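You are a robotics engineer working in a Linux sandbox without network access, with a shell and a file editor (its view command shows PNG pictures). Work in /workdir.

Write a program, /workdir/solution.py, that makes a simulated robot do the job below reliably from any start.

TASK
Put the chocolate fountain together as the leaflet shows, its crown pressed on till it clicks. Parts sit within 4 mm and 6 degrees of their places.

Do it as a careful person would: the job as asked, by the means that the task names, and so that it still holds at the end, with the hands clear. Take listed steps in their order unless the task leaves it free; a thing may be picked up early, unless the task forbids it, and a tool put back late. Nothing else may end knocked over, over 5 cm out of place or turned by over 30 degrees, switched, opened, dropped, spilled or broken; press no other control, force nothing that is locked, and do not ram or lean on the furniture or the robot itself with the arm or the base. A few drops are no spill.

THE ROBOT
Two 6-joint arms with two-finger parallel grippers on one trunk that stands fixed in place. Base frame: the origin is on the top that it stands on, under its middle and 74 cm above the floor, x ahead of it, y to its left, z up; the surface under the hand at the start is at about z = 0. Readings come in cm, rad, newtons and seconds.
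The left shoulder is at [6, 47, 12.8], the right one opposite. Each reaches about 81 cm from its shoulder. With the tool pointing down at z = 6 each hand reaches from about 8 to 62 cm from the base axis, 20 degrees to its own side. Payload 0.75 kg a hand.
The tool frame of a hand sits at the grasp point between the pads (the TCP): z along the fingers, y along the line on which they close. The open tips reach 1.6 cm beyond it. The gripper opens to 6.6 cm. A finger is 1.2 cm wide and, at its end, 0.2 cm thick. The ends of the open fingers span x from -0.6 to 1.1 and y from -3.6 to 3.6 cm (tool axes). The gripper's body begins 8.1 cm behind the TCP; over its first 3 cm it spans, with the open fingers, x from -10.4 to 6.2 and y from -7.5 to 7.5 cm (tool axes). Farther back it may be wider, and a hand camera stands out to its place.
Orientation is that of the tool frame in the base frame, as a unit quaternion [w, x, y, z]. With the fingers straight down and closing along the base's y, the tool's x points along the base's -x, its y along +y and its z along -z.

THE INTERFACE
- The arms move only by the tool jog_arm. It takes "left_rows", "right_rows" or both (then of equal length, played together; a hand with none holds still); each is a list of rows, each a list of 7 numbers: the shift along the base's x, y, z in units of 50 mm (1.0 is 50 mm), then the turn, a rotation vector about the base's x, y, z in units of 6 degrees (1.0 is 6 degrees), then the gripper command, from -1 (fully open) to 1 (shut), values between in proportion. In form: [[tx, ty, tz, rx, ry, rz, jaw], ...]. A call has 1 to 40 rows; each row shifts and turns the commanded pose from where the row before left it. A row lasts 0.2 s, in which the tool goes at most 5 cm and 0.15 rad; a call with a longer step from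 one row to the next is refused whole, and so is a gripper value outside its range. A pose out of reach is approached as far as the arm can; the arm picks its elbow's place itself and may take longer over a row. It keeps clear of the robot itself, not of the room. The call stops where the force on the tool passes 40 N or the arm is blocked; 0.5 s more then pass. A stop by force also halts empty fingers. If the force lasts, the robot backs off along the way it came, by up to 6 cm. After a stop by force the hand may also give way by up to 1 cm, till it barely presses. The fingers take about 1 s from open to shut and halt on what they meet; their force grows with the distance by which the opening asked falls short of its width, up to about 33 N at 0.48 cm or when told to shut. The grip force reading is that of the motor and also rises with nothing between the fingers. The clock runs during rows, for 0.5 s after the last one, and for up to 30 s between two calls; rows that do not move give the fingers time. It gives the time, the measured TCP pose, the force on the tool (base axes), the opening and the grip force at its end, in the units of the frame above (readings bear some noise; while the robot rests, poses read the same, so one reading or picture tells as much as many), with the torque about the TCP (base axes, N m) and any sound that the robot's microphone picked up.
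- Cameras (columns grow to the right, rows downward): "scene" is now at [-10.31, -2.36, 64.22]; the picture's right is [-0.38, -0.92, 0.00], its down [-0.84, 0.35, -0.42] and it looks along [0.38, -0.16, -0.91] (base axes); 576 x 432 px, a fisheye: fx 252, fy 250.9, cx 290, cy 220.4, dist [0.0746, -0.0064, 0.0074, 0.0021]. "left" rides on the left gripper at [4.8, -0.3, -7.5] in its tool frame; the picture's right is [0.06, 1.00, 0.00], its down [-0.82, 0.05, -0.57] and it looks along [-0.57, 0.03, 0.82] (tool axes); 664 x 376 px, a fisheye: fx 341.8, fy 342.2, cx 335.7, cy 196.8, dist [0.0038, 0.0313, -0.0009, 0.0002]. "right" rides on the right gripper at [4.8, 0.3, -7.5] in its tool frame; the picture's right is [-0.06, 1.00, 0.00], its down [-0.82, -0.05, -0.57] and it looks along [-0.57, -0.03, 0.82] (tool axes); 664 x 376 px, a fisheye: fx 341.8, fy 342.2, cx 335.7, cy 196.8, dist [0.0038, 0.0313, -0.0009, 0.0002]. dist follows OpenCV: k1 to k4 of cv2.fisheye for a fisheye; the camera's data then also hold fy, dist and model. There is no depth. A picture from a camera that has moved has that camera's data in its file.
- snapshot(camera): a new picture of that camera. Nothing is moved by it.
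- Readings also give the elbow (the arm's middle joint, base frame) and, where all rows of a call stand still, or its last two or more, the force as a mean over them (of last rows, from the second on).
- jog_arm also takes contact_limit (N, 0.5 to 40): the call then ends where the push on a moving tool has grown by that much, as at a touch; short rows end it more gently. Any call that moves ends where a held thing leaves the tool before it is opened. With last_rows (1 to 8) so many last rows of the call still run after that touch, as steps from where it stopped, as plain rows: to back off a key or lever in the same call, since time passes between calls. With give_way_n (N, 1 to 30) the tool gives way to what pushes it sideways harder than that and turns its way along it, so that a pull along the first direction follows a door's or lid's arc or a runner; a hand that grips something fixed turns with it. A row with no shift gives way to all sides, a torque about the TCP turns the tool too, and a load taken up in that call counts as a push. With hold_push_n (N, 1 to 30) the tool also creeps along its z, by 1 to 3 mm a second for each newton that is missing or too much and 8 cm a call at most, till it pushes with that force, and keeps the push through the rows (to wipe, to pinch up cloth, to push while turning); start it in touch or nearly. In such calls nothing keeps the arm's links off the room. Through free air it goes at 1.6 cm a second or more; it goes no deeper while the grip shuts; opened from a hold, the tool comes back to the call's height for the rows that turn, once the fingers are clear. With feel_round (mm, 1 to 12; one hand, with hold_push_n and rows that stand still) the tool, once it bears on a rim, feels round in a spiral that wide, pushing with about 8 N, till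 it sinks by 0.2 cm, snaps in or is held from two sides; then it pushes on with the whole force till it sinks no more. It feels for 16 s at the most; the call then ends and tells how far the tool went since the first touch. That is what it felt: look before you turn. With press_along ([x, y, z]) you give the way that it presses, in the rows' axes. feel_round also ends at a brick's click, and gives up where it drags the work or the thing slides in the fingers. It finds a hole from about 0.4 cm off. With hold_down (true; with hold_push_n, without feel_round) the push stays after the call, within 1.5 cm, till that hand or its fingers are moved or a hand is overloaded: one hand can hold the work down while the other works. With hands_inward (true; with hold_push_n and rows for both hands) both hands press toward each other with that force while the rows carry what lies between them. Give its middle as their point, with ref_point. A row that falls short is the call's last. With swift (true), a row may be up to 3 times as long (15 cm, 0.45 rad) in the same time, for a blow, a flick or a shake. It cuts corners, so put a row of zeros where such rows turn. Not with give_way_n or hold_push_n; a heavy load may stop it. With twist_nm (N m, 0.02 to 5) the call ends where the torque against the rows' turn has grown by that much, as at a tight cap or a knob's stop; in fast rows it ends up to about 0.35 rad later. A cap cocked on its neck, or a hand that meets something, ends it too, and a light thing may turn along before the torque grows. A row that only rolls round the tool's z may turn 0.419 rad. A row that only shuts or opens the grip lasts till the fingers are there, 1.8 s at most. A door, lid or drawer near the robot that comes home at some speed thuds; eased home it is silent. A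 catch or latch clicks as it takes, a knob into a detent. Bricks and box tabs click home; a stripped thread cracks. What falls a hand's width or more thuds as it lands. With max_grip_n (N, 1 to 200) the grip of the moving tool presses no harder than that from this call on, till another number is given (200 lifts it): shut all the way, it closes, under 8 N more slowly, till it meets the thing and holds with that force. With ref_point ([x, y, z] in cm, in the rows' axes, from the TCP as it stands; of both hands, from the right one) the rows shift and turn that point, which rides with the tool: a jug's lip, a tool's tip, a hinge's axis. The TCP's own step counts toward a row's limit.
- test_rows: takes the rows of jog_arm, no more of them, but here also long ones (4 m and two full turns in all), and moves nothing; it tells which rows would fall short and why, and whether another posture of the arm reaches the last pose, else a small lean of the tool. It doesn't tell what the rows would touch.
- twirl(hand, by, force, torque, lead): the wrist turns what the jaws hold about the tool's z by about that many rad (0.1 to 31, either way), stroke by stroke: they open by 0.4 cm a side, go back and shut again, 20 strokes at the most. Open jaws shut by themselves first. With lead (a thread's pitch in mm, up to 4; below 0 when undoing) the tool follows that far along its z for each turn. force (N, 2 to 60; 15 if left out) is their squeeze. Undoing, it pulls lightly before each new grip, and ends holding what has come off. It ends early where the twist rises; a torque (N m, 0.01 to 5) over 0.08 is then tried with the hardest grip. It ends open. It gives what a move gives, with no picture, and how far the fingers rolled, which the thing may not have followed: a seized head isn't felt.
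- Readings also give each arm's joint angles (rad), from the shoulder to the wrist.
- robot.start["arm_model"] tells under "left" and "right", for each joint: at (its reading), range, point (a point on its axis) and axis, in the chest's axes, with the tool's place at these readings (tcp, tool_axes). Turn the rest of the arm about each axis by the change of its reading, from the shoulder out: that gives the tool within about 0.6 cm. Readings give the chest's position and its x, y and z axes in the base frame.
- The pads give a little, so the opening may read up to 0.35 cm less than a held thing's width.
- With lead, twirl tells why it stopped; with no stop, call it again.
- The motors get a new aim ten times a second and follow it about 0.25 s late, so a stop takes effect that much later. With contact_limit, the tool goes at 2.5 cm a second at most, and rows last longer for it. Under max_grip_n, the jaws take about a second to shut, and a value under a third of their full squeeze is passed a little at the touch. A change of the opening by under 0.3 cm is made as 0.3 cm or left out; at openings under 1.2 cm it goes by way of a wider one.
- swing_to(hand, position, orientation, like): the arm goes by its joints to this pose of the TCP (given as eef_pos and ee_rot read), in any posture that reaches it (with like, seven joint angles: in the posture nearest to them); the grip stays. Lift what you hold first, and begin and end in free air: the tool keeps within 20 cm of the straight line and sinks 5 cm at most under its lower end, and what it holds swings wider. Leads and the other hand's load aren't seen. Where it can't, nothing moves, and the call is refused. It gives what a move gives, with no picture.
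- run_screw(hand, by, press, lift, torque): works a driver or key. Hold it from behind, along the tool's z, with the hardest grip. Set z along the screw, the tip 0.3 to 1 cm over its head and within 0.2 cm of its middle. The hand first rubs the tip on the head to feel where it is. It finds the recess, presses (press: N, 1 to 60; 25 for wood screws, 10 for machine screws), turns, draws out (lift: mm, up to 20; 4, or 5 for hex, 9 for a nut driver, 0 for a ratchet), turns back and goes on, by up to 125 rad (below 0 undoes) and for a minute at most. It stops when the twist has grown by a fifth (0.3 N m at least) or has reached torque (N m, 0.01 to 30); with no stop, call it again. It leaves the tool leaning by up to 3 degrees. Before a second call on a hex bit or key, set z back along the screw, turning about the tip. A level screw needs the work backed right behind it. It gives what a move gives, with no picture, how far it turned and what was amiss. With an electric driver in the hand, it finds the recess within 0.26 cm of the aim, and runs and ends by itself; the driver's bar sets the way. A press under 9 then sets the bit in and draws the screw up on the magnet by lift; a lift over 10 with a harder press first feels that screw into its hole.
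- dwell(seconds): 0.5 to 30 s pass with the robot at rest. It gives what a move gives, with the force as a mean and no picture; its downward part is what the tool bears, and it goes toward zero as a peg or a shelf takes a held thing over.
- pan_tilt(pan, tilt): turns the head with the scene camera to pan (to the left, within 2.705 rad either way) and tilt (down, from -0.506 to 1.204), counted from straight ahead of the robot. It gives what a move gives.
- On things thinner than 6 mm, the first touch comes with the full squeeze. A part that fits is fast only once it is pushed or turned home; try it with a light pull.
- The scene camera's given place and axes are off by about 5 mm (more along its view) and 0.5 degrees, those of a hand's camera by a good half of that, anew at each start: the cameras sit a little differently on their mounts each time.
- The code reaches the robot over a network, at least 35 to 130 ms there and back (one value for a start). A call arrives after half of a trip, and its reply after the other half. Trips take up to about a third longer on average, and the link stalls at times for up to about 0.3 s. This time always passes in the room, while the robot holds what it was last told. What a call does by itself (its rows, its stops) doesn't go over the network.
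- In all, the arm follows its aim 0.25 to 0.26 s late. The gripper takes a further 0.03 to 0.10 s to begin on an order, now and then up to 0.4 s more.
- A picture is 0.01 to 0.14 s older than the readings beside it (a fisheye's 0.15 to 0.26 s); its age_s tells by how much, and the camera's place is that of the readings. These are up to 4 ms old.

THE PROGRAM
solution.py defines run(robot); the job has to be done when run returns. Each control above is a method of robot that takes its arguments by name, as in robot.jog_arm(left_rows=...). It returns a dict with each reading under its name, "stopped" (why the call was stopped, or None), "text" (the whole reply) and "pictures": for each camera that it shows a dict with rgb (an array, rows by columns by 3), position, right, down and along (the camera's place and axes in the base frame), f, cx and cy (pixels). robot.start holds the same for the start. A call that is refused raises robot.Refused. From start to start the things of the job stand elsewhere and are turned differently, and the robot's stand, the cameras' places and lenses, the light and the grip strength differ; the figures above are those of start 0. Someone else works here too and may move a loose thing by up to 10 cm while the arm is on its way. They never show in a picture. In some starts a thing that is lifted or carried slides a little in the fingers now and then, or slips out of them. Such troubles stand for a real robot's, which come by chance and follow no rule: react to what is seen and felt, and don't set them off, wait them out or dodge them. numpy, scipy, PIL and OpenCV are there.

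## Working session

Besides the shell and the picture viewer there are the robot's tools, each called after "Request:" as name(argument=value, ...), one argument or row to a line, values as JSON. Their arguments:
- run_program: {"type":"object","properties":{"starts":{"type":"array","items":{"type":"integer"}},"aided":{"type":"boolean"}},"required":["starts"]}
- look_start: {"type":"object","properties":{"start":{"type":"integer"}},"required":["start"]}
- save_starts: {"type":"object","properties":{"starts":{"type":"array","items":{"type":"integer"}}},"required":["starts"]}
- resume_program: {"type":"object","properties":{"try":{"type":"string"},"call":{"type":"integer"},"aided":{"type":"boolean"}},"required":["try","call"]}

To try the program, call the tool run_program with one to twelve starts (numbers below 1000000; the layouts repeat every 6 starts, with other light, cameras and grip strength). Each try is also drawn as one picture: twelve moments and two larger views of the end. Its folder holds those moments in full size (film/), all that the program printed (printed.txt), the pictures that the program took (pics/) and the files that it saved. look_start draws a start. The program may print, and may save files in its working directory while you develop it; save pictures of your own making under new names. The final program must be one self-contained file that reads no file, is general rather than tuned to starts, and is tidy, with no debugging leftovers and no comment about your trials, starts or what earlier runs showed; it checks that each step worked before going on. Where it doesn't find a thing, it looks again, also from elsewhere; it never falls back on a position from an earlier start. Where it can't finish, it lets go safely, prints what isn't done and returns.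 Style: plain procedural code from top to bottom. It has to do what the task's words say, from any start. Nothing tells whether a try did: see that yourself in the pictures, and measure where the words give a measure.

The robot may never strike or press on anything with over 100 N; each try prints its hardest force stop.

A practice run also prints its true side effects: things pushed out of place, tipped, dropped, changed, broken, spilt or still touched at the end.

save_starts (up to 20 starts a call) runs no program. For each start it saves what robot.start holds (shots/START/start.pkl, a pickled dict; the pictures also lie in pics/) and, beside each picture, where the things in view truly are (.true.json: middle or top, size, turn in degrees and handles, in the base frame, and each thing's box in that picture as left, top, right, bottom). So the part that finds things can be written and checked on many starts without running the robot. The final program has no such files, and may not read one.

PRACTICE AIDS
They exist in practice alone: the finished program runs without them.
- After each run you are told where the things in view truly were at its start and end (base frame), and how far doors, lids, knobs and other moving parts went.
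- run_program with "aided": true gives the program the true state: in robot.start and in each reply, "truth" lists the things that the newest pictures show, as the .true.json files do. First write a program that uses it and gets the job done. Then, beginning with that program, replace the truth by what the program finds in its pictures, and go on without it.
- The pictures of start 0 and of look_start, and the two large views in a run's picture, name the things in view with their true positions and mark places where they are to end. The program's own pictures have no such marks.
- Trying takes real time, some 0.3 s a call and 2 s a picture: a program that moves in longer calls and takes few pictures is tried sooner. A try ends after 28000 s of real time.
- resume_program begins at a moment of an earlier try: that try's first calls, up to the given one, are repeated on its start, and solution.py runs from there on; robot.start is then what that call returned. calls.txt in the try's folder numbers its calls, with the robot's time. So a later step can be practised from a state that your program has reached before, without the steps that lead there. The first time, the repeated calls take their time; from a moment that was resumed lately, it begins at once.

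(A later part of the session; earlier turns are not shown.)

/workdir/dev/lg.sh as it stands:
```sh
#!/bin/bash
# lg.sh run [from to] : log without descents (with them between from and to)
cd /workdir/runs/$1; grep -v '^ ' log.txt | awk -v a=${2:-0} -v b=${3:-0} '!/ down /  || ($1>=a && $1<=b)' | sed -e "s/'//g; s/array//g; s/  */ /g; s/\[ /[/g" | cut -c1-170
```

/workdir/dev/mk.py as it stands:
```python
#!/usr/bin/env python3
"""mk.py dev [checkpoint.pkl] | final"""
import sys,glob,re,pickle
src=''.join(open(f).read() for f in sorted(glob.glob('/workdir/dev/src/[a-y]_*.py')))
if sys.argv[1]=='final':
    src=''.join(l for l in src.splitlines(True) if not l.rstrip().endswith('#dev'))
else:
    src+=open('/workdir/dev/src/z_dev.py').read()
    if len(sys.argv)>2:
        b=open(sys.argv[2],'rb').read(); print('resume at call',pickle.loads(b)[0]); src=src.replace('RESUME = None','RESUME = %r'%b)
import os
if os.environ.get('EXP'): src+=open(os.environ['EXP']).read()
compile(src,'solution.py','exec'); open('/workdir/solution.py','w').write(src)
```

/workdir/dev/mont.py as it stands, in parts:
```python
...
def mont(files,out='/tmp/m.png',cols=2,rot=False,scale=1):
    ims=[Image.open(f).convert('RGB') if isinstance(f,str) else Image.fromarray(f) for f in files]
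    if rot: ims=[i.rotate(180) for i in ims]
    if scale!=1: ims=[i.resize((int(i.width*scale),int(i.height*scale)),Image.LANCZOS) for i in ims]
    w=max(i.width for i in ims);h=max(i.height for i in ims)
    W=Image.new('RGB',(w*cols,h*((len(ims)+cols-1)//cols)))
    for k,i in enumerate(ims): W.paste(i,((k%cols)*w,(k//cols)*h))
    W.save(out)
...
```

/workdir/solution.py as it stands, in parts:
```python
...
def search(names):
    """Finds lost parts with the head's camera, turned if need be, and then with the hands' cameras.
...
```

Request:
run_program(
  starts=[2000,3001,4004,5007,6010,7013,81234,91237,123458,234567,345676,456785],
  aided=false,
)

```text
start 2000: the program ran to its end; ended at 477 s after 457 calls; force stops 0; side effects: none; picture: runs/042_start2000/film.png
truly, at the start (base frame, cm): fountain base middle [14.9, 3.6, 4.7], turned -94.0 degrees; fountain basin middle [7.4, 26.1, 1.7], turned -74.0 degrees; fountain column middle [25.2, 20.0, 8.3], turned -78.0 degrees; auger middle [25.0, 29.9, 9.8], turned -94.0 degrees; large tier middle [19.0, -31.3, 2.3], turned -92.0 degrees; medium tier middle [-0.4, -15.1, 2.1], turned -84.0 degrees; small tier middle [1.3, -28.4, 1.9], turned -108.0 degrees; fountain crown middle [13.3, -14.9, 1.4], turned -110.0 degrees; leaflet middle [44.1, -19.5, 13.3], turned -97.0 degrees; auger holder middle [25.0, 29.9, 1.4], turned -94.0 degrees
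truly, at the end (base frame, cm): fountain base middle [14.9, 3.6, 4.7], turned -94.0 degrees; fountain basin middle [14.9, 3.6, 8.7], turned -18.0 degrees; fountain column middle [14.9, 3.7, 15.7], turned -21.0 degrees; auger middle [14.9, 3.6, 16.2], turned -75.0 degrees; large tier middle [14.9, 3.7, 13.1], turned 176.0 degrees; medium tier middle [14.9, 3.7, 17.1], turned -107.0 degrees; small tier middle [14.9, 3.7, 20.7], turned -170.0 degrees; fountain crown middle [14.9, 3.7, 24.3], turned -141.0 degrees; auger holder middle [24.7, 30.0, 1.4], turned -94.0 degrees; leaflet middle [44.1, -19.5, 13.3], turned -97.0 degrees; taper candle middle [19.9, -84.0, 7.0], turned -90.0 degrees
basin: something is in the way of the fingers at the basin
The fountain is put together, and its crown has clicked.

start 3001: the program ran to its end; ended at 453 s after 433 calls; force stops 0; side effects: none; picture: runs/042_start3001/film.png
truly, at the start (base frame, cm): fountain base middle [16.6, 3.5, 4.7], turned -78.0 degrees; fountain basin middle [6.6, 25.0, 1.7], turned -89.0 degrees; fountain column middle [30.8, 14.2, 8.3], turned -115.0 degrees; auger middle [32.2, 25.7, 9.8], turned -73.0 degrees; large tier middle [20.6, -33.8, 2.3], turned -75.0 degrees; medium tier middle [0.4, -18.4, 2.1], turned -94.0 degrees; small tier middle [1.9, -31.4, 1.9], turned -95.0 degrees; fountain crown middle [17.1, -17.0, 1.4], turned -57.0 degrees; leaflet middle [50.5, -18.6, 13.3], turned -105.0 degrees; auger holder middle [32.2, 25.7, 1.4], turned -73.0 degrees
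truly, at the end (base frame, cm): fountain base middle [16.6, 3.5, 4.7], turned -78.0 degrees; fountain basin middle [16.6, 3.5, 8.7], turned -41.0 degrees; fountain column middle [16.6, 3.5, 15.7], turned -58.0 degrees; auger middle [16.6, 3.4, 16.2], turned -48.0 degrees; large tier middle [16.6, 3.5, 13.1], turned -96.0 degrees; medium tier middle [16.5, 3.6, 17.1], turned -126.0 degrees; small tier middle [16.6, 3.5, 20.7], turned 169.0 degrees; fountain crown middle [16.6, 3.5, 24.3], turned -91.0 degrees; auger holder middle [31.8, 25.9, 1.4], turned -73.0 degrees; taper candle middle [19.9, -84.0, 7.0], turned -90.0 degrees
The fountain is put together, and its crown has clicked.

start 4004: the program ran to its end; ended at 478 s after 436 calls; force stops 0; side effects: none; picture: runs/042_start4004/film.png
truly, at the start (base frame, cm): fountain base middle [14.9, 3.6, 4.7], turned -94.0 degrees; fountain basin middle [7.4, 26.1, 1.7], turned -74.0 degrees; fountain column middle [25.2, 20.0, 8.3], turned -78.0 degrees; auger middle [25.0, 29.9, 9.8], turned -94.0 degrees; large tier middle [19.0, -31.3, 2.3], turned -92.0 degrees; medium tier middle [-0.4, -15.1, 2.1], turned -84.0 degrees; small tier middle [1.3, -28.4, 1.9], turned -108.0 degrees; fountain crown middle [13.3, -14.9, 1.4], turned -110.0 degrees; auger holder middle [25.0, 29.9, 1.4], turned -94.0 degrees; leaflet middle [44.0, -19.6, 13.3], turned -97.0 degrees
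truly, at the end (base frame, cm): fountain base middle [14.9, 3.6, 4.7], turned -94.0 degrees; fountain basin middle [14.9, 3.7, 8.7], turned -73.0 degrees; fountain column middle [14.9, 3.7, 15.7], turned -21.0 degrees; auger middle [14.9, 3.6, 16.2], turned -75.0 degrees; large tier middle [14.9, 3.7, 13.1], turned 174.0 degrees; medium tier middle [14.9, 3.7, 17.1], turned -106.0 degrees; small tier middle [14.8, 3.7, 20.7], turned -171.0 degrees; fountain crown middle [14.9, 3.7, 24.3], turned -140.0 degrees; auger holder middle [24.5, 30.0, 1.4], turned -95.0 degrees; leaflet middle [44.0, -19.6, 13.3], turned -97.0 degrees; taper candle middle [19.9, -84.0, 7.0], turned -90.0 degrees
The fountain is put together, and its crown has clicked.

start 5007: the program ran to its end; ended at 489 s after 486 calls; force stops 0; side effects: none; picture: runs/042_start5007/film.png
truly, at the start (base frame, cm): fountain base middle [16.2, 1.2, 4.7], turned -104.0 degrees; fountain basin middle [3.6, 23.4, 1.7], turned -95.0 degrees; fountain column middle [19.7, 20.5, 8.3], turned -56.0 degrees; auger middle [30.4, 17.7, 9.8], turned -80.0 degrees; large tier middle [18.8, -28.3, 2.3], turned -93.0 degrees; medium tier middle [1.7, -16.5, 2.1], turned -99.0 degrees; small tier middle [1.9, -30.2, 1.9], turned -82.0 degrees; fountain crown middle [12.4, -14.5, 1.4], turned -90.0 degrees; leaflet middle [47.6, -19.3, 13.3], turned -105.0 degrees; auger holder middle [30.4, 17.7, 1.4], turned -80.0 degrees
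truly, at the end (base frame, cm): fountain base middle [16.2, 1.2, 4.7], turned -104.0 degrees; fountain basin middle [16.2, 1.2, 8.7], turned -72.0 degrees; fountain column middle [16.3, 1.2, 15.7], turned -66.0 degrees; auger middle [16.2, 1.2, 16.2], turned -73.0 degrees; large tier middle [16.3, 1.2, 13.1], turned -93.0 degrees; medium tier middle [16.3, 1.1, 17.1], turned -125.0 degrees; small tier middle [16.3, 1.1, 20.7], turned -163.0 degrees; fountain crown middle [16.3, 1.2, 24.3], turned -98.0 degrees; taper candle middle [19.9, -84.0, 7.0], turned -90.0 degrees
medium tier: the right arm was stopped: stopped in row 6 (right hand): the held thing left the tool; the commanded pose is now the measured one
The fountain is put together, and its crown has clicked.

start 6010: the program ran to its end; ended at 463 s after 457 calls; force stops 0; side effects: none; picture: runs/042_start6010/film.png
truly, at the start (base frame, cm): fountain base middle [17.9, 2.8, 4.7], turned -83.0 degrees; fountain basin middle [9.1, 23.3, 1.7], turned -92.0 degrees; fountain column middle [28.1, 16.6, 8.3], turned -94.0 degrees; auger middle [31.9, 27.5, 9.8], turned -68.0 degrees; large tier middle [22.9, -33.0, 2.3], turned -117.0 degrees; medium tier middle [-0.5, -14.4, 2.1], turned -90.0 degrees; small tier middle [5.7, -32.2, 1.9], turned -56.0 degrees; fountain crown middle [10.0, -17.4, 1.4], turned -71.0 degrees; leaflet middle [46.2, -28.4, 13.3], turned -91.0 degrees; auger holder middle [31.9, 27.5, 1.4], turned -68.0 degrees
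truly, at the end (base frame, cm): fountain base middle [17.9, 2.8, 4.7], turned -83.0 degrees; fountain basin middle [17.8, 2.8, 8.7], turned -100.0 degrees; fountain column middle [17.8, 2.8, 15.7], turned -38.0 degrees; auger middle [17.9, 2.8, 16.2], turned -66.0 degrees; large tier middle [17.9, 2.8, 13.1], turned -111.0 degrees; medium tier middle [17.9, 2.9, 17.1], turned -130.0 degrees; small tier middle [17.8, 2.8, 20.7], turned -169.0 degrees; fountain crown middle [17.8, 2.8, 24.3], turned -103.0 degrees; leaflet middle [46.2, -28.4, 13.3], turned -91.0 degrees; auger holder middle [31.5, 27.6, 1.4], turned -68.0 degrees; taper candle middle [19.9, -84.0, 7.0], turned -90.0 degrees; taper candle middle [14.1, -84.0, 7.0], turned -90.0 degrees
small tier: the right arm was stopped: stopped in row 7 (right hand): the held thing left the tool; the commanded pose is now the measured one
The fountain is put together, and its crown has clicked.

start 7013: the program ran to its end; ended at 460 s after 440 calls; force stops 0; side effects: none; picture: runs/042_start7013/film.png
truly, at the start (base frame, cm): fountain base middle [19.9, 0.7, 4.7], turned -81.0 degrees; fountain basin middle [7.0, 22.5, 1.7], turned -84.0 degrees; fountain column middle [22.9, 14.2, 8.3], turned -84.0 degrees; auger middle [34.1, 25.5, 9.8], turned -81.0 degrees; large tier middle [23.4, -30.1, 2.3], turned -76.0 degrees; medium tier middle [-0.3, -12.5, 2.1], turned -81.0 degrees; small tier middle [2.7, -26.0, 1.9], turned -81.0 degrees; fountain crown middle [26.5, -14.9, 1.4], turned -91.0 degrees; leaflet middle [49.5, -21.4, 13.3], turned -107.0 degrees; auger holder middle [34.1, 25.5, 1.4], turned -81.0 degrees
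truly, at the end (base frame, cm): fountain base middle [19.9, 0.7, 4.7], turned -81.0 degrees; fountain basin middle [19.8, 0.8, 8.7], turned -68.0 degrees; fountain column middle [19.8, 0.8, 15.7], turned -33.0 degrees; auger middle [19.9, 0.7, 16.2], turned -69.0 degrees; large tier middle [19.9, 0.8, 13.1], turned -72.0 degrees; medium tier middle [19.8, 0.9, 17.1], turned -120.0 degrees; small tier middle [19.9, 0.8, 20.7], turned -137.0 degrees; fountain crown middle [19.8, 0.8, 24.3], turned -82.0 degrees; auger holder middle [33.9, 25.5, 1.4], turned -81.0 degrees; leaflet middle [49.5, -21.4, 13.3], turned -107.0 degrees; taper candle middle [19.9, -84.0, 7.0], turned -90.0 degrees
The fountain is put together, and its crown has clicked.

start 81234: the program ran to its end; ended at 487 s after 493 calls; force stops 0; side effects: none; picture: runs/042_start81234/film.png
truly, at the start (base frame, cm): fountain base middle [18.3, 1.1, 4.7], turned -94.0 degrees; fountain basin middle [4.6, 24.9, 1.7], turned -102.0 degrees; fountain column middle [35.3, 12.1, 8.3], turned -75.0 degrees; auger middle [32.6, 29.9, 9.8], turned -91.0 degrees; large tier middle [24.4, -31.0, 2.3], turned -91.0 degrees; medium tier middle [10.0, -16.1, 2.1], turned -85.0 degrees; small tier middle [7.8, -32.5, 1.9], turned -119.0 degrees; fountain crown middle [23.1, -18.0, 1.4], turned -88.0 degrees; auger holder middle [32.6, 29.9, 1.4], turned -92.0 degrees; leaflet middle [45.3, -17.4, 13.3], turned -96.0 degrees
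truly, at the end (base frame, cm): fountain base middle [18.3, 1.1, 4.7], turned -94.0 degrees; fountain basin middle [18.4, 1.1, 8.7], turned -69.0 degrees; fountain column middle [18.4, 1.2, 15.7], turned -56.0 degrees; auger middle [18.3, 1.1, 16.2], turned -81.0 degrees; large tier middle [18.4, 1.2, 13.1], turned -74.0 degrees; medium tier middle [18.4, 1.1, 17.1], turned -81.0 degrees; small tier middle [18.4, 1.2, 20.7], turned 131.0 degrees; fountain crown middle [18.4, 1.2, 24.3], turned -81.0 degrees; auger holder middle [32.4, 30.0, 1.4], turned -92.0 degrees; taper candle middle [19.9, -84.0, 7.0], turned -90.0 degrees
medium tier: the right arm was stopped: stopped in row 5 (right hand): the held thing left the tool; the commanded pose is now the measured one
The fountain is put together, and its crown has clicked.

start 91237: the program ran to its end; ended at 448 s after 457 calls; force stops 0; side effects: none; picture: runs/042_start91237/film.png
truly, at the start (base frame, cm): fountain base middle [16.6, 3.5, 4.7], turned -78.0 degrees; fountain basin middle [6.6, 25.0, 1.7], turned -89.0 degrees; fountain column middle [30.8, 14.2, 8.3], turned -115.0 degrees; auger middle [32.2, 25.7, 9.8], turned -73.0 degrees; large tier middle [20.6, -33.8, 2.3], turned -75.0 degrees; medium tier middle [0.4, -18.4, 2.1], turned -94.0 degrees; small tier middle [1.9, -31.4, 1.9], turned -95.0 degrees; fountain crown middle [17.1, -17.0, 1.4], turned -57.0 degrees; auger holder middle [32.2, 25.7, 1.4], turned -73.0 degrees; leaflet middle [50.5, -18.6, 13.3], turned -105.0 degrees
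truly, at the end (base frame, cm): fountain base middle [16.6, 3.5, 4.7], turned -78.0 degrees; fountain basin middle [16.5, 3.5, 8.7], turned -42.0 degrees; fountain column middle [16.6, 3.5, 15.7], turned -66.0 degrees; auger middle [16.6, 3.5, 16.2], turned -53.0 degrees; large tier middle [16.6, 3.5, 13.1], turned -97.0 degrees; medium tier middle [16.6, 3.6, 17.1], turned -125.0 degrees; small tier middle [16.6, 3.5, 20.7], turned 170.0 degrees; fountain crown middle [16.6, 3.5, 24.3], turned -90.0 degrees; auger holder middle [31.8, 25.8, 1.4], turned -73.0 degrees; taper candle middle [19.9, -84.0, 7.0], turned -90.0 degrees
The fountain is put together, and its crown has clicked.

start 123458: the program ran to its end; ended at 496 s after 452 calls; force stops 0; side effects: none; picture: runs/042_start123458/film.png
truly, at the start (base frame, cm): fountain base middle [14.9, 3.6, 4.7], turned -94.0 degrees; fountain basin middle [7.4, 26.1, 1.7], turned -74.0 degrees; fountain column middle [25.2, 20.0, 8.3], turned -78.0 degrees; auger middle [25.0, 29.9, 9.8], turned -94.0 degrees; large tier middle [19.0, -31.3, 2.3], turned -92.0 degrees; medium tier middle [-0.4, -15.1, 2.1], turned -84.0 degrees; small tier middle [1.3, -28.4, 1.9], turned -108.0 degrees; fountain crown middle [13.3, -14.9, 1.4], turned -110.0 degrees; leaflet middle [44.0, -19.6, 13.3], turned -97.0 degrees; auger holder middle [25.0, 29.9, 1.4], turned -94.0 degrees
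truly, at the end (base frame, cm): fountain base middle [14.9, 3.6, 4.7], turned -94.0 degrees; fountain basin middle [14.9, 3.7, 8.7], turned -75.0 degrees; fountain column middle [14.9, 3.7, 15.7], turned -18.0 degrees; auger middle [14.9, 3.6, 16.2], turned -74.0 degrees; large tier middle [14.9, 3.8, 13.1], turned 164.0 degrees; medium tier middle [14.9, 3.7, 17.1], turned -107.0 degrees; small tier middle [14.9, 3.7, 20.7], turned -173.0 degrees; fountain crown middle [14.9, 3.7, 24.3], turned -139.0 degrees; auger holder middle [24.6, 29.9, 1.4], turned -94.0 degrees; leaflet middle [44.0, -19.6, 13.3], turned -97.0 degrees; taper candle middle [19.9, -84.0, 7.0], turned -90.0 degrees
The fountain is put together, and its crown has clicked.

start 234567: the program ran to its end; ended at 512 s after 534 calls; force stops 0; side effects: none; picture: runs/042_start234567/film.png
truly, at the start (base frame, cm): fountain base middle [16.2, 1.2, 4.7], turned -104.0 degrees; fountain basin middle [3.5, 23.4, 1.7], turned -95.0 degrees; fountain column middle [19.7, 20.5, 8.3], turned -56.0 degrees; auger middle [30.4, 17.7, 9.8], turned -80.0 degrees; large tier middle [18.8, -28.3, 2.3], turned -93.0 degrees; medium tier middle [1.7, -16.5, 2.1], turned -99.0 degrees; small tier middle [1.9, -30.2, 1.9], turned -82.0 degrees; fountain crown middle [12.5, -14.5, 1.4], turned -90.0 degrees; leaflet middle [47.6, -19.3, 13.3], turned -105.0 degrees; auger holder middle [30.4, 17.7, 1.4], turned -80.0 degrees
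truly, at the end (base frame, cm): fountain base middle [16.2, 1.2, 4.7], turned -104.0 degrees; fountain basin middle [16.3, 1.3, 8.7], turned -88.0 degrees; fountain column middle [16.3, 1.3, 15.7], turned -64.0 degrees; auger middle [16.2, 1.2, 16.2], turned -74.0 degrees; large tier middle [16.3, 1.4, 13.1], turned 156.0 degrees; medium tier middle [16.2, 1.3, 17.1], turned -131.0 degrees; small tier middle [16.3, 1.3, 20.7], turned 177.0 degrees; fountain crown middle [16.3, 1.3, 24.3], turned -73.0 degrees; taper candle middle [19.9, -84.0, 7.0], turned -90.0 degrees; taper candle middle [14.1, -84.0, 7.0], turned -90.0 degrees
large tier: the right arm was stopped: stopped in row 7 (right hand): the held thing left the tool; the commanded pose is now the measured one
medium tier: the right arm was stopped: stopped in row 1 (right hand): the held thing left the tool; the commanded pose is now the measured one
small tier: the right arm was stopped: stopped in row 6 (right hand): the held thing left the tool; the commanded pose is now the measured one
crown: the right arm was stopped: stopped in row 7 (right hand): the held thing left the tool; the commanded pose is now the measured one
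The fountain is put together, and its crown has clicked.

start 345676: the program ran to its end; ended at 457 s after 452 calls; force stops 0; side effects: none; picture: runs/042_start345676/film.png
truly, at the start (base frame, cm): fountain base middle [17.9, 2.8, 4.7], turned -83.0 degrees; fountain basin middle [9.1, 23.3, 1.7], turned -92.0 degrees; fountain column middle [28.1, 16.6, 8.3], turned -94.0 degrees; auger middle [31.9, 27.5, 9.8], turned -68.0 degrees; large tier middle [22.9, -33.0, 2.3], turned -117.0 degrees; medium tier middle [-0.5, -14.4, 2.1], turned -90.0 degrees; small tier middle [5.7, -32.2, 1.9], turned -56.0 degrees; fountain crown middle [10.0, -17.4, 1.4], turned -71.0 degrees; leaflet middle [46.2, -28.4, 13.3], turned -91.0 degrees; auger holder middle [31.9, 27.5, 1.4], turned -68.0 degrees
truly, at the end (base frame, cm): fountain base middle [17.9, 2.8, 4.7], turned -83.0 degrees; fountain basin middle [17.8, 2.8, 8.7], turned -101.0 degrees; fountain column middle [17.8, 2.9, 15.7], turned -38.0 degrees; auger middle [17.9, 2.8, 16.2], turned -53.0 degrees; large tier middle [17.9, 2.9, 13.1], turned -116.0 degrees; medium tier middle [17.8, 2.9, 17.1], turned -131.0 degrees; small tier middle [17.8, 2.9, 20.7], turned -107.0 degrees; fountain crown middle [17.8, 2.9, 24.3], turned -97.0 degrees; leaflet middle [46.2, -28.4, 13.3], turned -91.0 degrees; auger holder middle [31.4, 27.6, 1.4], turned -68.0 degrees; taper candle middle [19.9, -84.0, 7.0], turned -90.0 degrees
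small tier: the small tier is not where it should be
The fountain is put together, and its crown has clicked.

start 456785: the program ran to its end; ended at 461 s after 440 calls; force stops 0; side effects: none; picture: runs/042_start456785/film.png
truly, at the start (base frame, cm): fountain base middle [19.9, 0.7, 4.7], turned -81.0 degrees; fountain basin middle [7.0, 22.5, 1.7], turned -84.0 degrees; fountain column middle [23.0, 14.2, 8.3], turned -85.0 degrees; auger middle [34.1, 25.4, 9.8], turned -81.0 degrees; large tier middle [23.3, -30.1, 2.3], turned -76.0 degrees; medium tier middle [-0.3, -12.5, 2.1], turned -81.0 degrees; small tier middle [2.7, -26.0, 1.9], turned -81.0 degrees; fountain crown middle [26.5, -14.9, 1.4], turned -91.0 degrees; leaflet middle [49.5, -21.4, 13.3], turned -107.0 degrees; auger holder middle [34.1, 25.4, 1.4], turned -81.0 degrees
truly, at the end (base frame, cm): fountain base middle [19.9, 0.7, 4.7], turned -81.0 degrees; fountain basin middle [19.8, 0.8, 8.7], turned -67.0 degrees; fountain column middle [19.9, 0.8, 15.7], turned -36.0 degrees; auger middle [19.9, 0.7, 16.2], turned -66.0 degrees; large tier middle [19.9, 0.9, 13.1], turned -74.0 degrees; medium tier middle [19.8, 0.8, 17.1], turned -121.0 degrees; small tier middle [19.8, 0.8, 20.7], turned -137.0 degrees; fountain crown middle [19.9, 0.8, 24.3], turned -83.0 degrees; auger holder middle [33.8, 25.5, 1.4], turned -81.0 degrees; taper candle middle [19.9, -84.0, 7.0], turned -90.0 degrees; leaflet middle [49.5, -21.4, 13.3], turned -107.0 degrees
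The fountain is put together, and its crown has clicked.
```

```bash
cd /workdir/runs; ls 042_start2000/pics | head -30 | tr '\n' ' '; echo; sed -n 30,75p 042_start2000/calls.txt | tr '\n' ';'; echo; cat 042_start2000/pics/$(ls 042_start2000/pics | grep json | sed -n 5p) | head -c 600; echo; cat /workdir/dev/mont.py; ls 042_start345676/pics | grep scene | tr '\n' ' '; ls 042_start234567/pics | grep scene | tr '\n' ' '
```

```text
000_left.json 000_left.png 000_right.json 000_right.png 000_scene.json 000_scene.png 004_scene.json 004_scene.png 008_right.json 008_right.png 012_right.json 012_right.png 015_right.json 015_right.png 019_right.json 019_right.png 022_right.json 022_right.png 028_left.json 028_left.png 032_left.json 032_left.png 036_left.json 036_left.png 039_left.json 039_left.png 043_left.json 043_left.png 049_left.json 049_left.png 
30 43.5 s snapshot;31 44.1 s test_rows;32 45.7 s jog_arm;33 46.0 s snapshot;34 46.6 s test_rows;35 48.8 s jog_arm;36 49.1 s snapshot;37 49.9 s test_rows;38 50.0 s test_rows;39 50.1 s test_rows;40 50.2 s test_rows;41 53.2 s jog_arm;42 53.5 s snapshot;43 54.9 s jog_arm;44 56.1 s jog_arm;45 57.3 s jog_arm;46 58.3 s jog_arm;47 58.6 s snapshot;48 59.8 s jog_arm;49 60.8 s jog_arm;50 61.6 s jog_arm;51 62.4 s jog_arm;52 63.2 s jog_arm;53 64.3 s jog_arm;54 66.3 s jog_arm;55 66.4 s test_rows;56 69.2 s jog_arm;57 70.3 s pan_tilt;58 70.7 s snapshot;59 71.7 s test_rows;60 71.8 s test_rows;61 72.2 s test_rows;62 72.3 s test_rows;63 72.4 s test_rows;64 72.5 s test_rows;65 72.7 s test_rows;66 72.8 s test_rows;67 73.6 s test_rows;68 73.7 s test_rows;69 77.5 s jog_arm;70 77.8 s snapshot;71 79.1 s jog_arm;72 80.3 s jog_arm;73 81.5 s jog_arm;74 82.4 s jog_arm;75 82.7 s snapshot;
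{"position": [18.24, 3.03, 38.93], "right": [0.7347, 0.6765, -0.0502], "down": [0.6742, -0.7364, -0.0561], "along": [-0.0749, 0.0074, -0.9971], "f": 341.8, "cx": 335.7, "cy": 196.8, "fy": 342.2, "dist": [0.0038, 0.0313, -0.0009, 0.0002], "model": "fisheye", "age_s": 0.168}
import sys
from PIL import Image
def mont(files,out='/tmp/m.png',cols=2,rot=False,scale=1):
    ims=[Image.open(f).convert('RGB') if isinstance(f,str) else Image.fromarray(f) for f in files]
    if rot: ims=[i.rotate(180) for i in ims]
    if scale!=1: ims=[i.resize((int(i.width*scale),int(i.height*scale)),Image.LANCZOS) for i in ims]
    w=max(i.width for i in ims);h=max(i.height for i in ims)
    W=Image.new('RGB',(w*cols,h*((len(ims)+cols-1)//cols)))
    for k,i in enumerate(ims): W.paste(i,((k%cols)*w,(k//cols)*h))
    W.save(out)
if __name__=='__main__':
    mont(sys.argv[2:],cols=int(sys.argv[1]))
000_scene.json 000_scene.png 004_scene.json 004_scene.png 397_scene.json 397_scene.png 000_scene.json 000_scene.png 004_scene.json 004_scene.png 261_scene.json 261_scene.png 424_scene.json 424_scene.png 523_scene.json 523_scene.png 
```

View /workdir/runs/042_start2000/film.png

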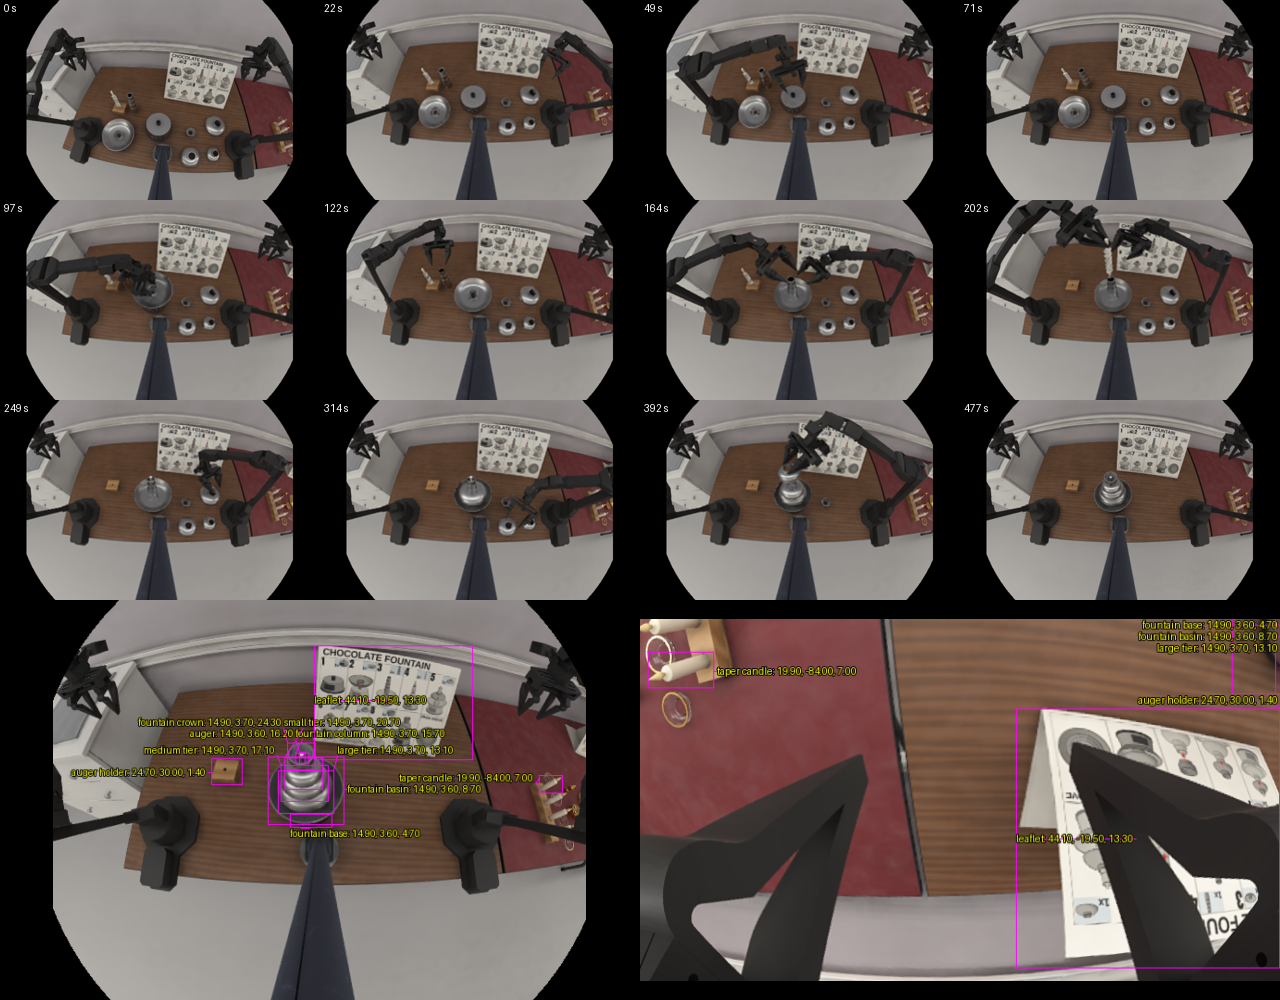

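```bash
cd /workdir/runs; ls 042_start2000/pics | grep png | sed -n 14,24p | tr '\n' ' '; P=042_start2000/pics; python3 - <<'E'
import sys; sys.path.insert(0,'/workdir/dev')
from mont import mont
import glob
P='/workdir/runs/042_start2000/pics/'
f=sorted(glob.glob(P+'*.png'))
i=[k for k,x in enumerate(f) if x.endswith('043_left.png')][0]
sel=f[i:i+2]+[x for x in f[i+2:i+6] if 'left' in x][:2]
Q='/workdir/runs/042_start345676/pics/'
g=sorted(glob.glob(Q+'*.png')); j=g.index(Q+'397_scene.png')
sel+=[Q+'004_scene.png',Q+'397_scene.png']+g[j-3:j-1]
print(sel); mont(sel,cols=2,scale=0.85)
E
```

```text
043_left.png 049_left.png 055_left.png 068_scene.png 081_left.png 086_left.png 094_left.png 102_left.png 107_left.png 123_left.png 127_left.png ['/workdir/runs/042_start2000/pics/043_left.png', '/workdir/runs/042_start2000/pics/049_left.png', '/workdir/runs/042_start2000/pics/055_left.png', '/workdir/runs/042_start2000/pics/081_left.png', '/workdir/runs/042_start345676/pics/004_scene.png', '/workdir/runs/042_start345676/pics/397_scene.png', '/workdir/runs/042_start345676/pics/388_right.png', '/workdir/runs/042_start345676/pics/389_right.png']
```

View /tmp/m.png

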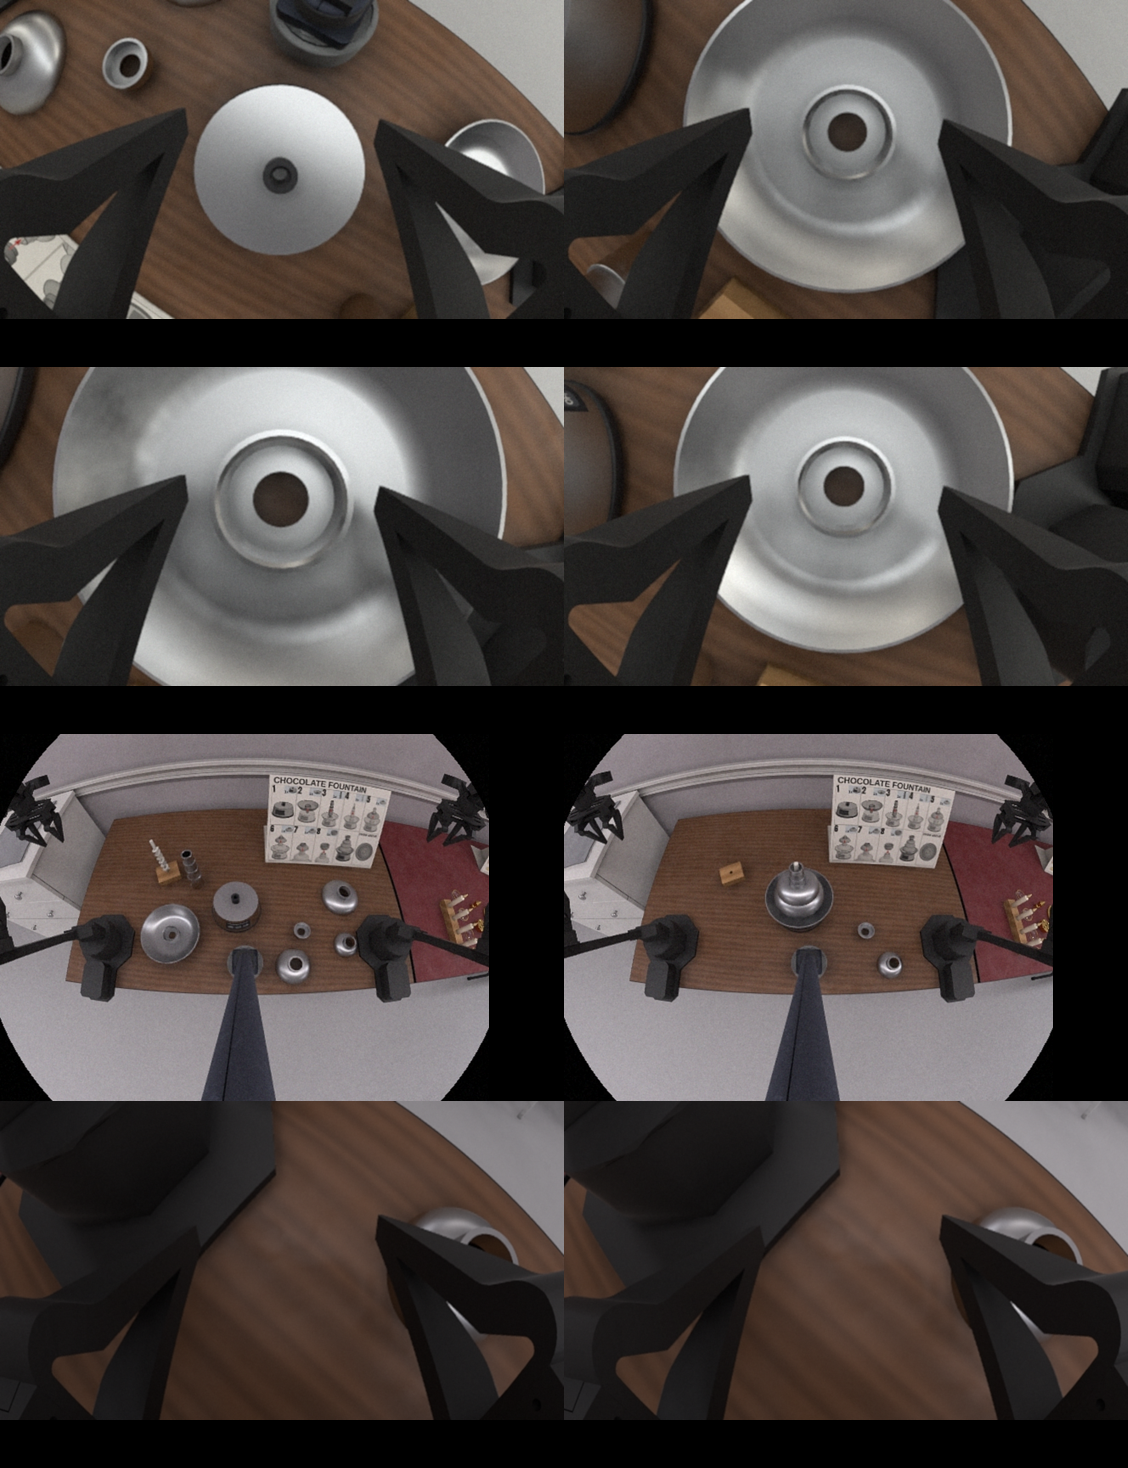

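```bash
cd /workdir/runs; for d in 0[2-4]*_start*; do grep -H -E "left the tool|slipped out" $d/printed.txt 2>/dev/null; done | sed -E 's#/printed.txt:# #; s/the (left|right) arm was stopped: stopped in //; s/\((left|right) hand\).*//' | awk '{split($1,a,"_"); k=a[2]" "$2" "$3; if(!(k in s)){s[k]=1; print}}'; ls -d 0[2-4]*_start* | sed 's/.*_//' | sort -u | wc -l
```

```text
023_start1 crown: row 6 
026_start7 crown: row 8 
027_start12 small tier: row 9 
027_start14 basin: row 8 
027_start14 medium tier: row 6 
034_start18 large tier: row 5 
034_start22 column: row 7 
040_start48 large tier: row 7 
040_start48 small tier: row 7 
040_start56 large tier: row 5 
041_start105 column: row 5 
041_start108 crown: row 7 
042_start234567 large tier: row 7 
042_start234567 medium tier: row 1 
042_start234567 small tier: row 6 
042_start234567 crown: row 7 
042_start5007 medium tier: row 6 
042_start6010 small tier: row 7 
042_start81234 medium tier: row 5 
82
```

```bash
cd /workdir; cmp solution.py dev/final_041.py && cmp solution.py runs/042_start2000/solution.py && echo same; python3 - <<'E'
import ast,re
src=open('/workdir/solution.py').read(); L=src.split('\n'); t=ast.parse(src)
for n in t.body:
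    if isinstance(n,(ast.FunctionDef,ast.ClassDef)):
        k=n.lineno-2
        if not (L[k]=='' and (L[k-1]=='' or L[k-1].startswith('#'))): print('spacing',n.name)
for i,l in enumerate(L):
    if l.startswith('# -----') and not (L[i-1]=='' and L[i-2]==''): print('section',i,l)
    if l!=l.rstrip(): print('trailing',i)
print(repr(src[-80:]))
names=[n.name for n in t.body if isinstance(n,ast.FunctionDef)]+[x.id for n in t.body if isinstance(n,ast.Assign) for x in n.targets if isinstance(x,ast.Name)]
print('unused',[n for n in names if len(re.findall(r'\b'+n+r'\b',src))<2])
print([l.strip() for l in L if re.search(r'(?i)\b(trial|debug|todo|start \d|earlier run|aided|truth)\b',l)])
print([l.strip() for l in L if 'print(' in l])
E
ls runs/042_start2000/film; ls runs/042_start2000/pics | grep -c true
```

```text
same
section 835 # ---------------------------------------------------------------- finding things on the table
'       with contextlib.suppress(Trouble, robot.Refused):\n            park(hand)\n'
unused ['run']
[]
['def footprint(name):', 'rims, outer = SHAPES[name]["rims"], footprint(name)', 'score[length(GRID - spot(found)[:2]) < 0.9 * (footprint(name) + footprint(found))] = 0', 'print(f"{name}: {trouble}")', 'print("The fountain is put together, and its crown has clicked.")', 'print(f"Stopped: {trouble}. Not fitted: {\', \'.join(name for name in STEPS if name not in W.built)}.")']
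00_0s.png
01_22s.png
02_49s.png
03_71s.png
04_97s.png
05_122s.png
06_164s.png
07_202s.png
08_249s.png
09_314s.png
10_392s.png
11_477s.png
0
```

View /workdir/runs/042_start234567/film.png

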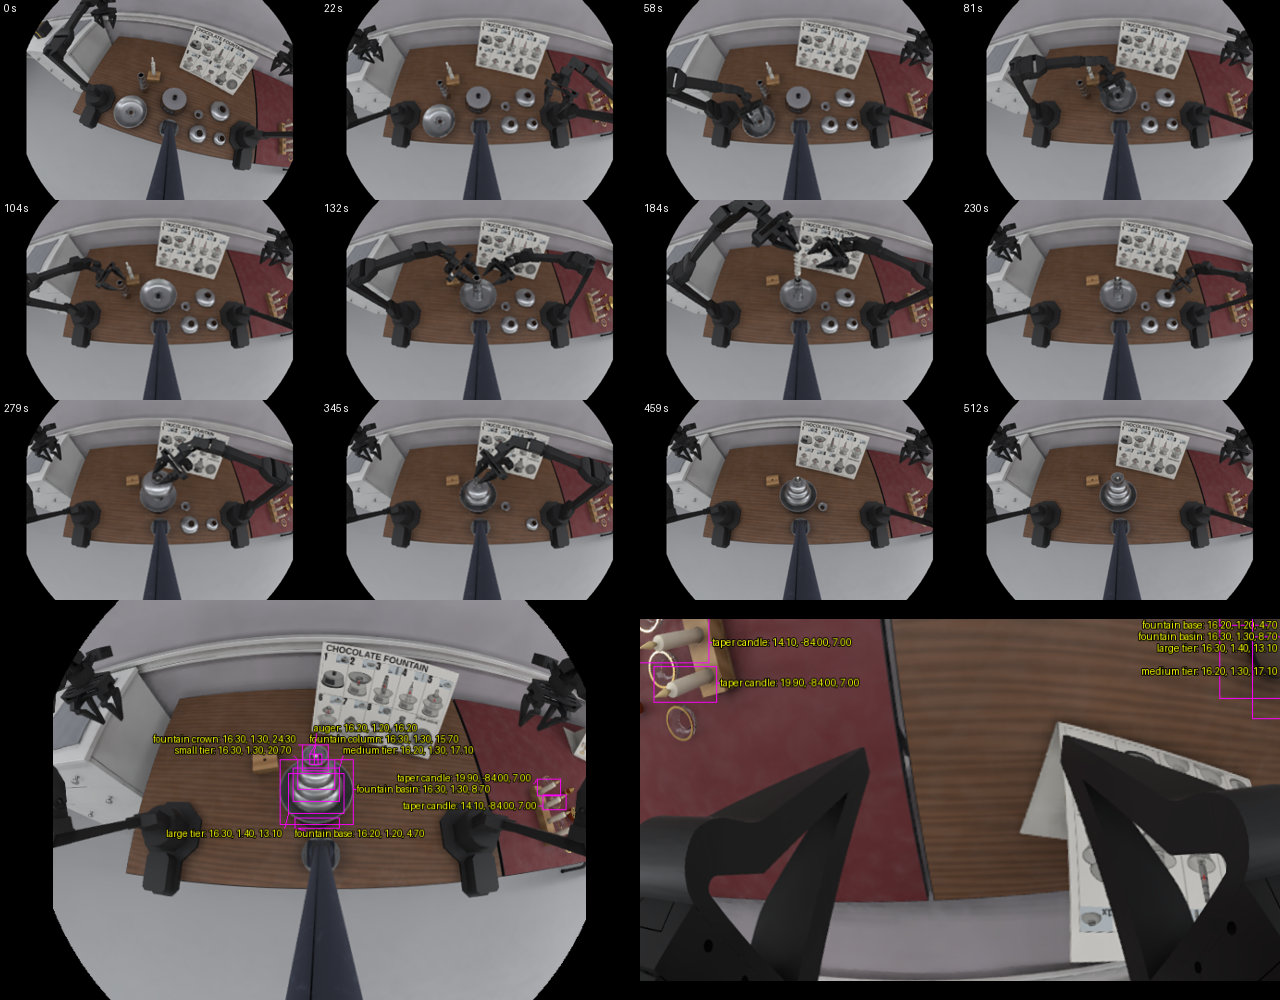

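```bash
cd /workdir/dev; ./mk.py dev; echo built
```

```text
built
```

Request:
run_program(
  starts=[234567,2000],
  aided=true,
)

```text
start 234567: the program ran to its end; ended at 447 s after 455 calls; force stops 0; side effects: none; picture: runs/043_start234567/film.png
truly, at the start (base frame, cm): fountain base middle [16.2, 1.2, 4.7], turned -104.0 degrees; fountain basin middle [3.5, 23.4, 1.7], turned -95.0 degrees; fountain column middle [19.7, 20.5, 8.3], turned -56.0 degrees; auger middle [30.4, 17.7, 9.8], turned -80.0 degrees; large tier middle [18.8, -28.3, 2.3], turned -93.0 degrees; medium tier middle [1.7, -16.5, 2.1], turned -99.0 degrees; small tier middle [1.9, -30.2, 1.9], turned -82.0 degrees; fountain crown middle [12.5, -14.5, 1.4], turned -90.0 degrees; leaflet middle [47.6, -19.3, 13.3], turned -105.0 degrees; auger holder middle [30.4, 17.7, 1.4], turned -80.0 degrees
truly, at the end (base frame, cm): fountain base middle [16.2, 1.2, 4.7], turned -104.0 degrees; fountain basin middle [16.2, 1.2, 8.7], turned -87.0 degrees; fountain column middle [16.2, 1.3, 15.7], turned -64.0 degrees; auger middle [16.2, 1.2, 16.2], turned -70.0 degrees; large tier middle [16.2, 1.3, 13.1], turned -94.0 degrees; medium tier middle [16.2, 1.3, 17.1], turned -140.0 degrees; small tier middle [16.2, 1.3, 20.7], turned -163.0 degrees; fountain crown middle [16.2, 1.3, 24.3], turned -98.0 degrees; taper candle middle [19.9, -84.0, 7.0], turned -90.0 degrees
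The fountain is put together, and its crown has clicked.

start 2000: the program ran to its end; ended at 467 s after 446 calls; force stops 0; side effects: none; picture: runs/043_start2000/film.png
truly, at the start (base frame, cm): fountain base middle [14.9, 3.6, 4.7], turned -94.0 degrees; fountain basin middle [7.4, 26.1, 1.7], turned -74.0 degrees; fountain column middle [25.2, 20.0, 8.3], turned -78.0 degrees; auger middle [25.0, 29.9, 9.8], turned -94.0 degrees; large tier middle [19.0, -31.3, 2.3], turned -92.0 degrees; medium tier middle [-0.4, -15.1, 2.1], turned -84.0 degrees; small tier middle [1.3, -28.4, 1.9], turned -108.0 degrees; fountain crown middle [13.3, -14.9, 1.4], turned -110.0 degrees; leaflet middle [44.1, -19.5, 13.3], turned -97.0 degrees; auger holder middle [25.0, 29.9, 1.4], turned -94.0 degrees
truly, at the end (base frame, cm): fountain base middle [14.9, 3.6, 4.7], turned -94.0 degrees; fountain basin middle [14.9, 3.7, 8.7], turned -74.0 degrees; fountain column middle [14.9, 3.7, 15.7], turned -20.0 degrees; auger middle [14.9, 3.6, 16.2], turned -74.0 degrees; large tier middle [14.9, 3.7, 13.1], turned 175.0 degrees; medium tier middle [14.9, 3.7, 17.1], turned -106.0 degrees; small tier middle [14.9, 3.6, 20.7], turned -172.0 degrees; fountain crown middle [14.9, 3.7, 24.3], turned -141.0 degrees; auger holder middle [24.5, 30.0, 1.4], turned -94.0 degrees; leaflet middle [44.1, -19.5, 13.3], turned -97.0 degrees; taper candle middle [19.9, -84.0, 7.0], turned -90.0 degrees
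The fountain is put together, and its crown has clicked.
```

```bash
cd /workdir; cp dev/final_041.py solution.py; cd runs; awk '$2>=315 && $2<=375' 042_start234567/calls.txt | awk '{printf "%s:%s:%s ", $1,$2,substr($4,1,4)}'; echo; ls 042_start234567/pics | grep png | awk -F_ '$1>=320 && $1<=425' | tr '\n' ' '; echo; cd ../dev; ./lg.sh 043_start234567 | awk '/===== medium/,/===== small/' | cut -c1-150 | head -70; grep -h -o -E "tilt [0-9.]+/[0-9.]+" <(for d in ../runs/04[03]_*; do grep -A6 " lowered" $d/log.txt | grep " look " ; done) | cut -d/ -f2 | sort -n | tail -3
```

```text
311:315.7:jog_ 312:316.6:jog_ 313:317.4:jog_ 314:318.2:jog_ 315:320.2:jog_ 316:322.2:jog_ 317:322.5:snap 318:322.9:test 319:323.0:test 320:327.7:jog_ 321:328.7:jog_ 322:329.4:jog_ 323:330.2:jog_ 324:330.5:snap 325:331.8:jog_ 326:332.6:jog_ 327:333.6:jog_ 328:334.5:jog_ 329:335.5:jog_ 330:336.3:jog_ 331:336.5:snap 332:337.7:jog_ 333:338.4:jog_ 334:339.2:jog_ 335:340.0:jog_ 336:340.7:jog_ 337:341.5:jog_ 338:342.5:jog_ 339:343.2:jog_ 340:344.0:jog_ 341:345.2:jog_ 342:346.5:jog_ 343:348.5:jog_ 344:348.7:test 345:350.2:jog_ 346:350.5:snap 347:351.1:test 348:351.2:test 349:351.2:test 350:351.3:test 351:351.4:test 352:351.4:test 353:351.5:test 354:351.6:test 355:351.7:test 356:351.7:test 357:351.8:test 358:351.9:test 359:351.9:test 360:352.0:test 361:352.1:test 362:352.1:test 363:352.2:test 364:352.3:test 365:355.5:jog_ 366:355.7:snap 367:356.8:jog_ 368:357.7:jog_ 369:358.9:jog_ 370:360.1:jog_ 371:360.8:jog_ 372:361.1:snap 373:362.2:jog_ 374:363.1:jog_ 375:364.1:jog_ 376:364.9:jog_ 377:365.6:jog_ 378:367.5:jog_ 379:369.6:jog_ 380:371.4:jog_ 381:373.3:jog_ 382:373.4:test 
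334_right.png 338_right.png 345_right.png 353_right.png 361_right.png 368_right.png 384_right.png 404_right.png 410_right.png 424_scene.png 
270 ===== medium tier t=279 wall 643
272 go right [2.76 -16.68 11.38] heading 160 lean 47 room 2.9 slack 0.11 keys 2 top 25 way room 3.8 margin 1.2 failed 0
273 arrived 0.6
274 look right [mediu, crown] mediu d=[0.5 0.01 0.01] tilt 0.1/0 
279 look right [mediu, crown] mediu d=[0.49 0.01 0.01] tilt 0.1/0 
283 gripped 4.34 32.7 (([0.16, -0.03, 0.01]), ([-0. , 0.01, 0. ]))
285 look right [mediu] mediu d=[0.43 -0.06 -0.09] tilt 1.8/1 base d=[0.34 0.15 -0.13] tilt 0.0/0 
287 go right [16.65 1.02 32.69] heading 120 lean 46 room 3.1 slack 0.18 keys 4 top 33 way room 3.0 margin 1.2 failed 0
288 arrived 0.6
292 look right [mediu, colum, auger, crown] mediu d=[0.21 0.03 0.12] tilt 1.5/2 base d=[0.33 0.1 -0.11] tilt 0.0/0 
300 look right [mediu, basin, colum, auger, crown] mediu d=[0.31 0.03 0.01] tilt 0.6/1 base d=[0.3 0.11 -0.08] tilt 0.0/0 
309 look right [mediu, basin, colum, auger, crown] mediu d=[0.34 0.05 -0.08] tilt 1.2/1 base d=[0.32 0.1 -0.1 ] tilt 0.0/0 
324 lowered 7.65
327 go right [19.73 -4.67 27.91] heading 115 lean 75 room 5.7 slack 0.44 keys 4 top 28 way room 1.0 margin 1.2 failed 0
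328 arrived 1.0
329 look right [basin, colum, auger, mediu] mediu d=[0.29 0.06 -0.14] tilt 0.0/0 
329 ===== small tier t=334 wall 775
0
0
0
```

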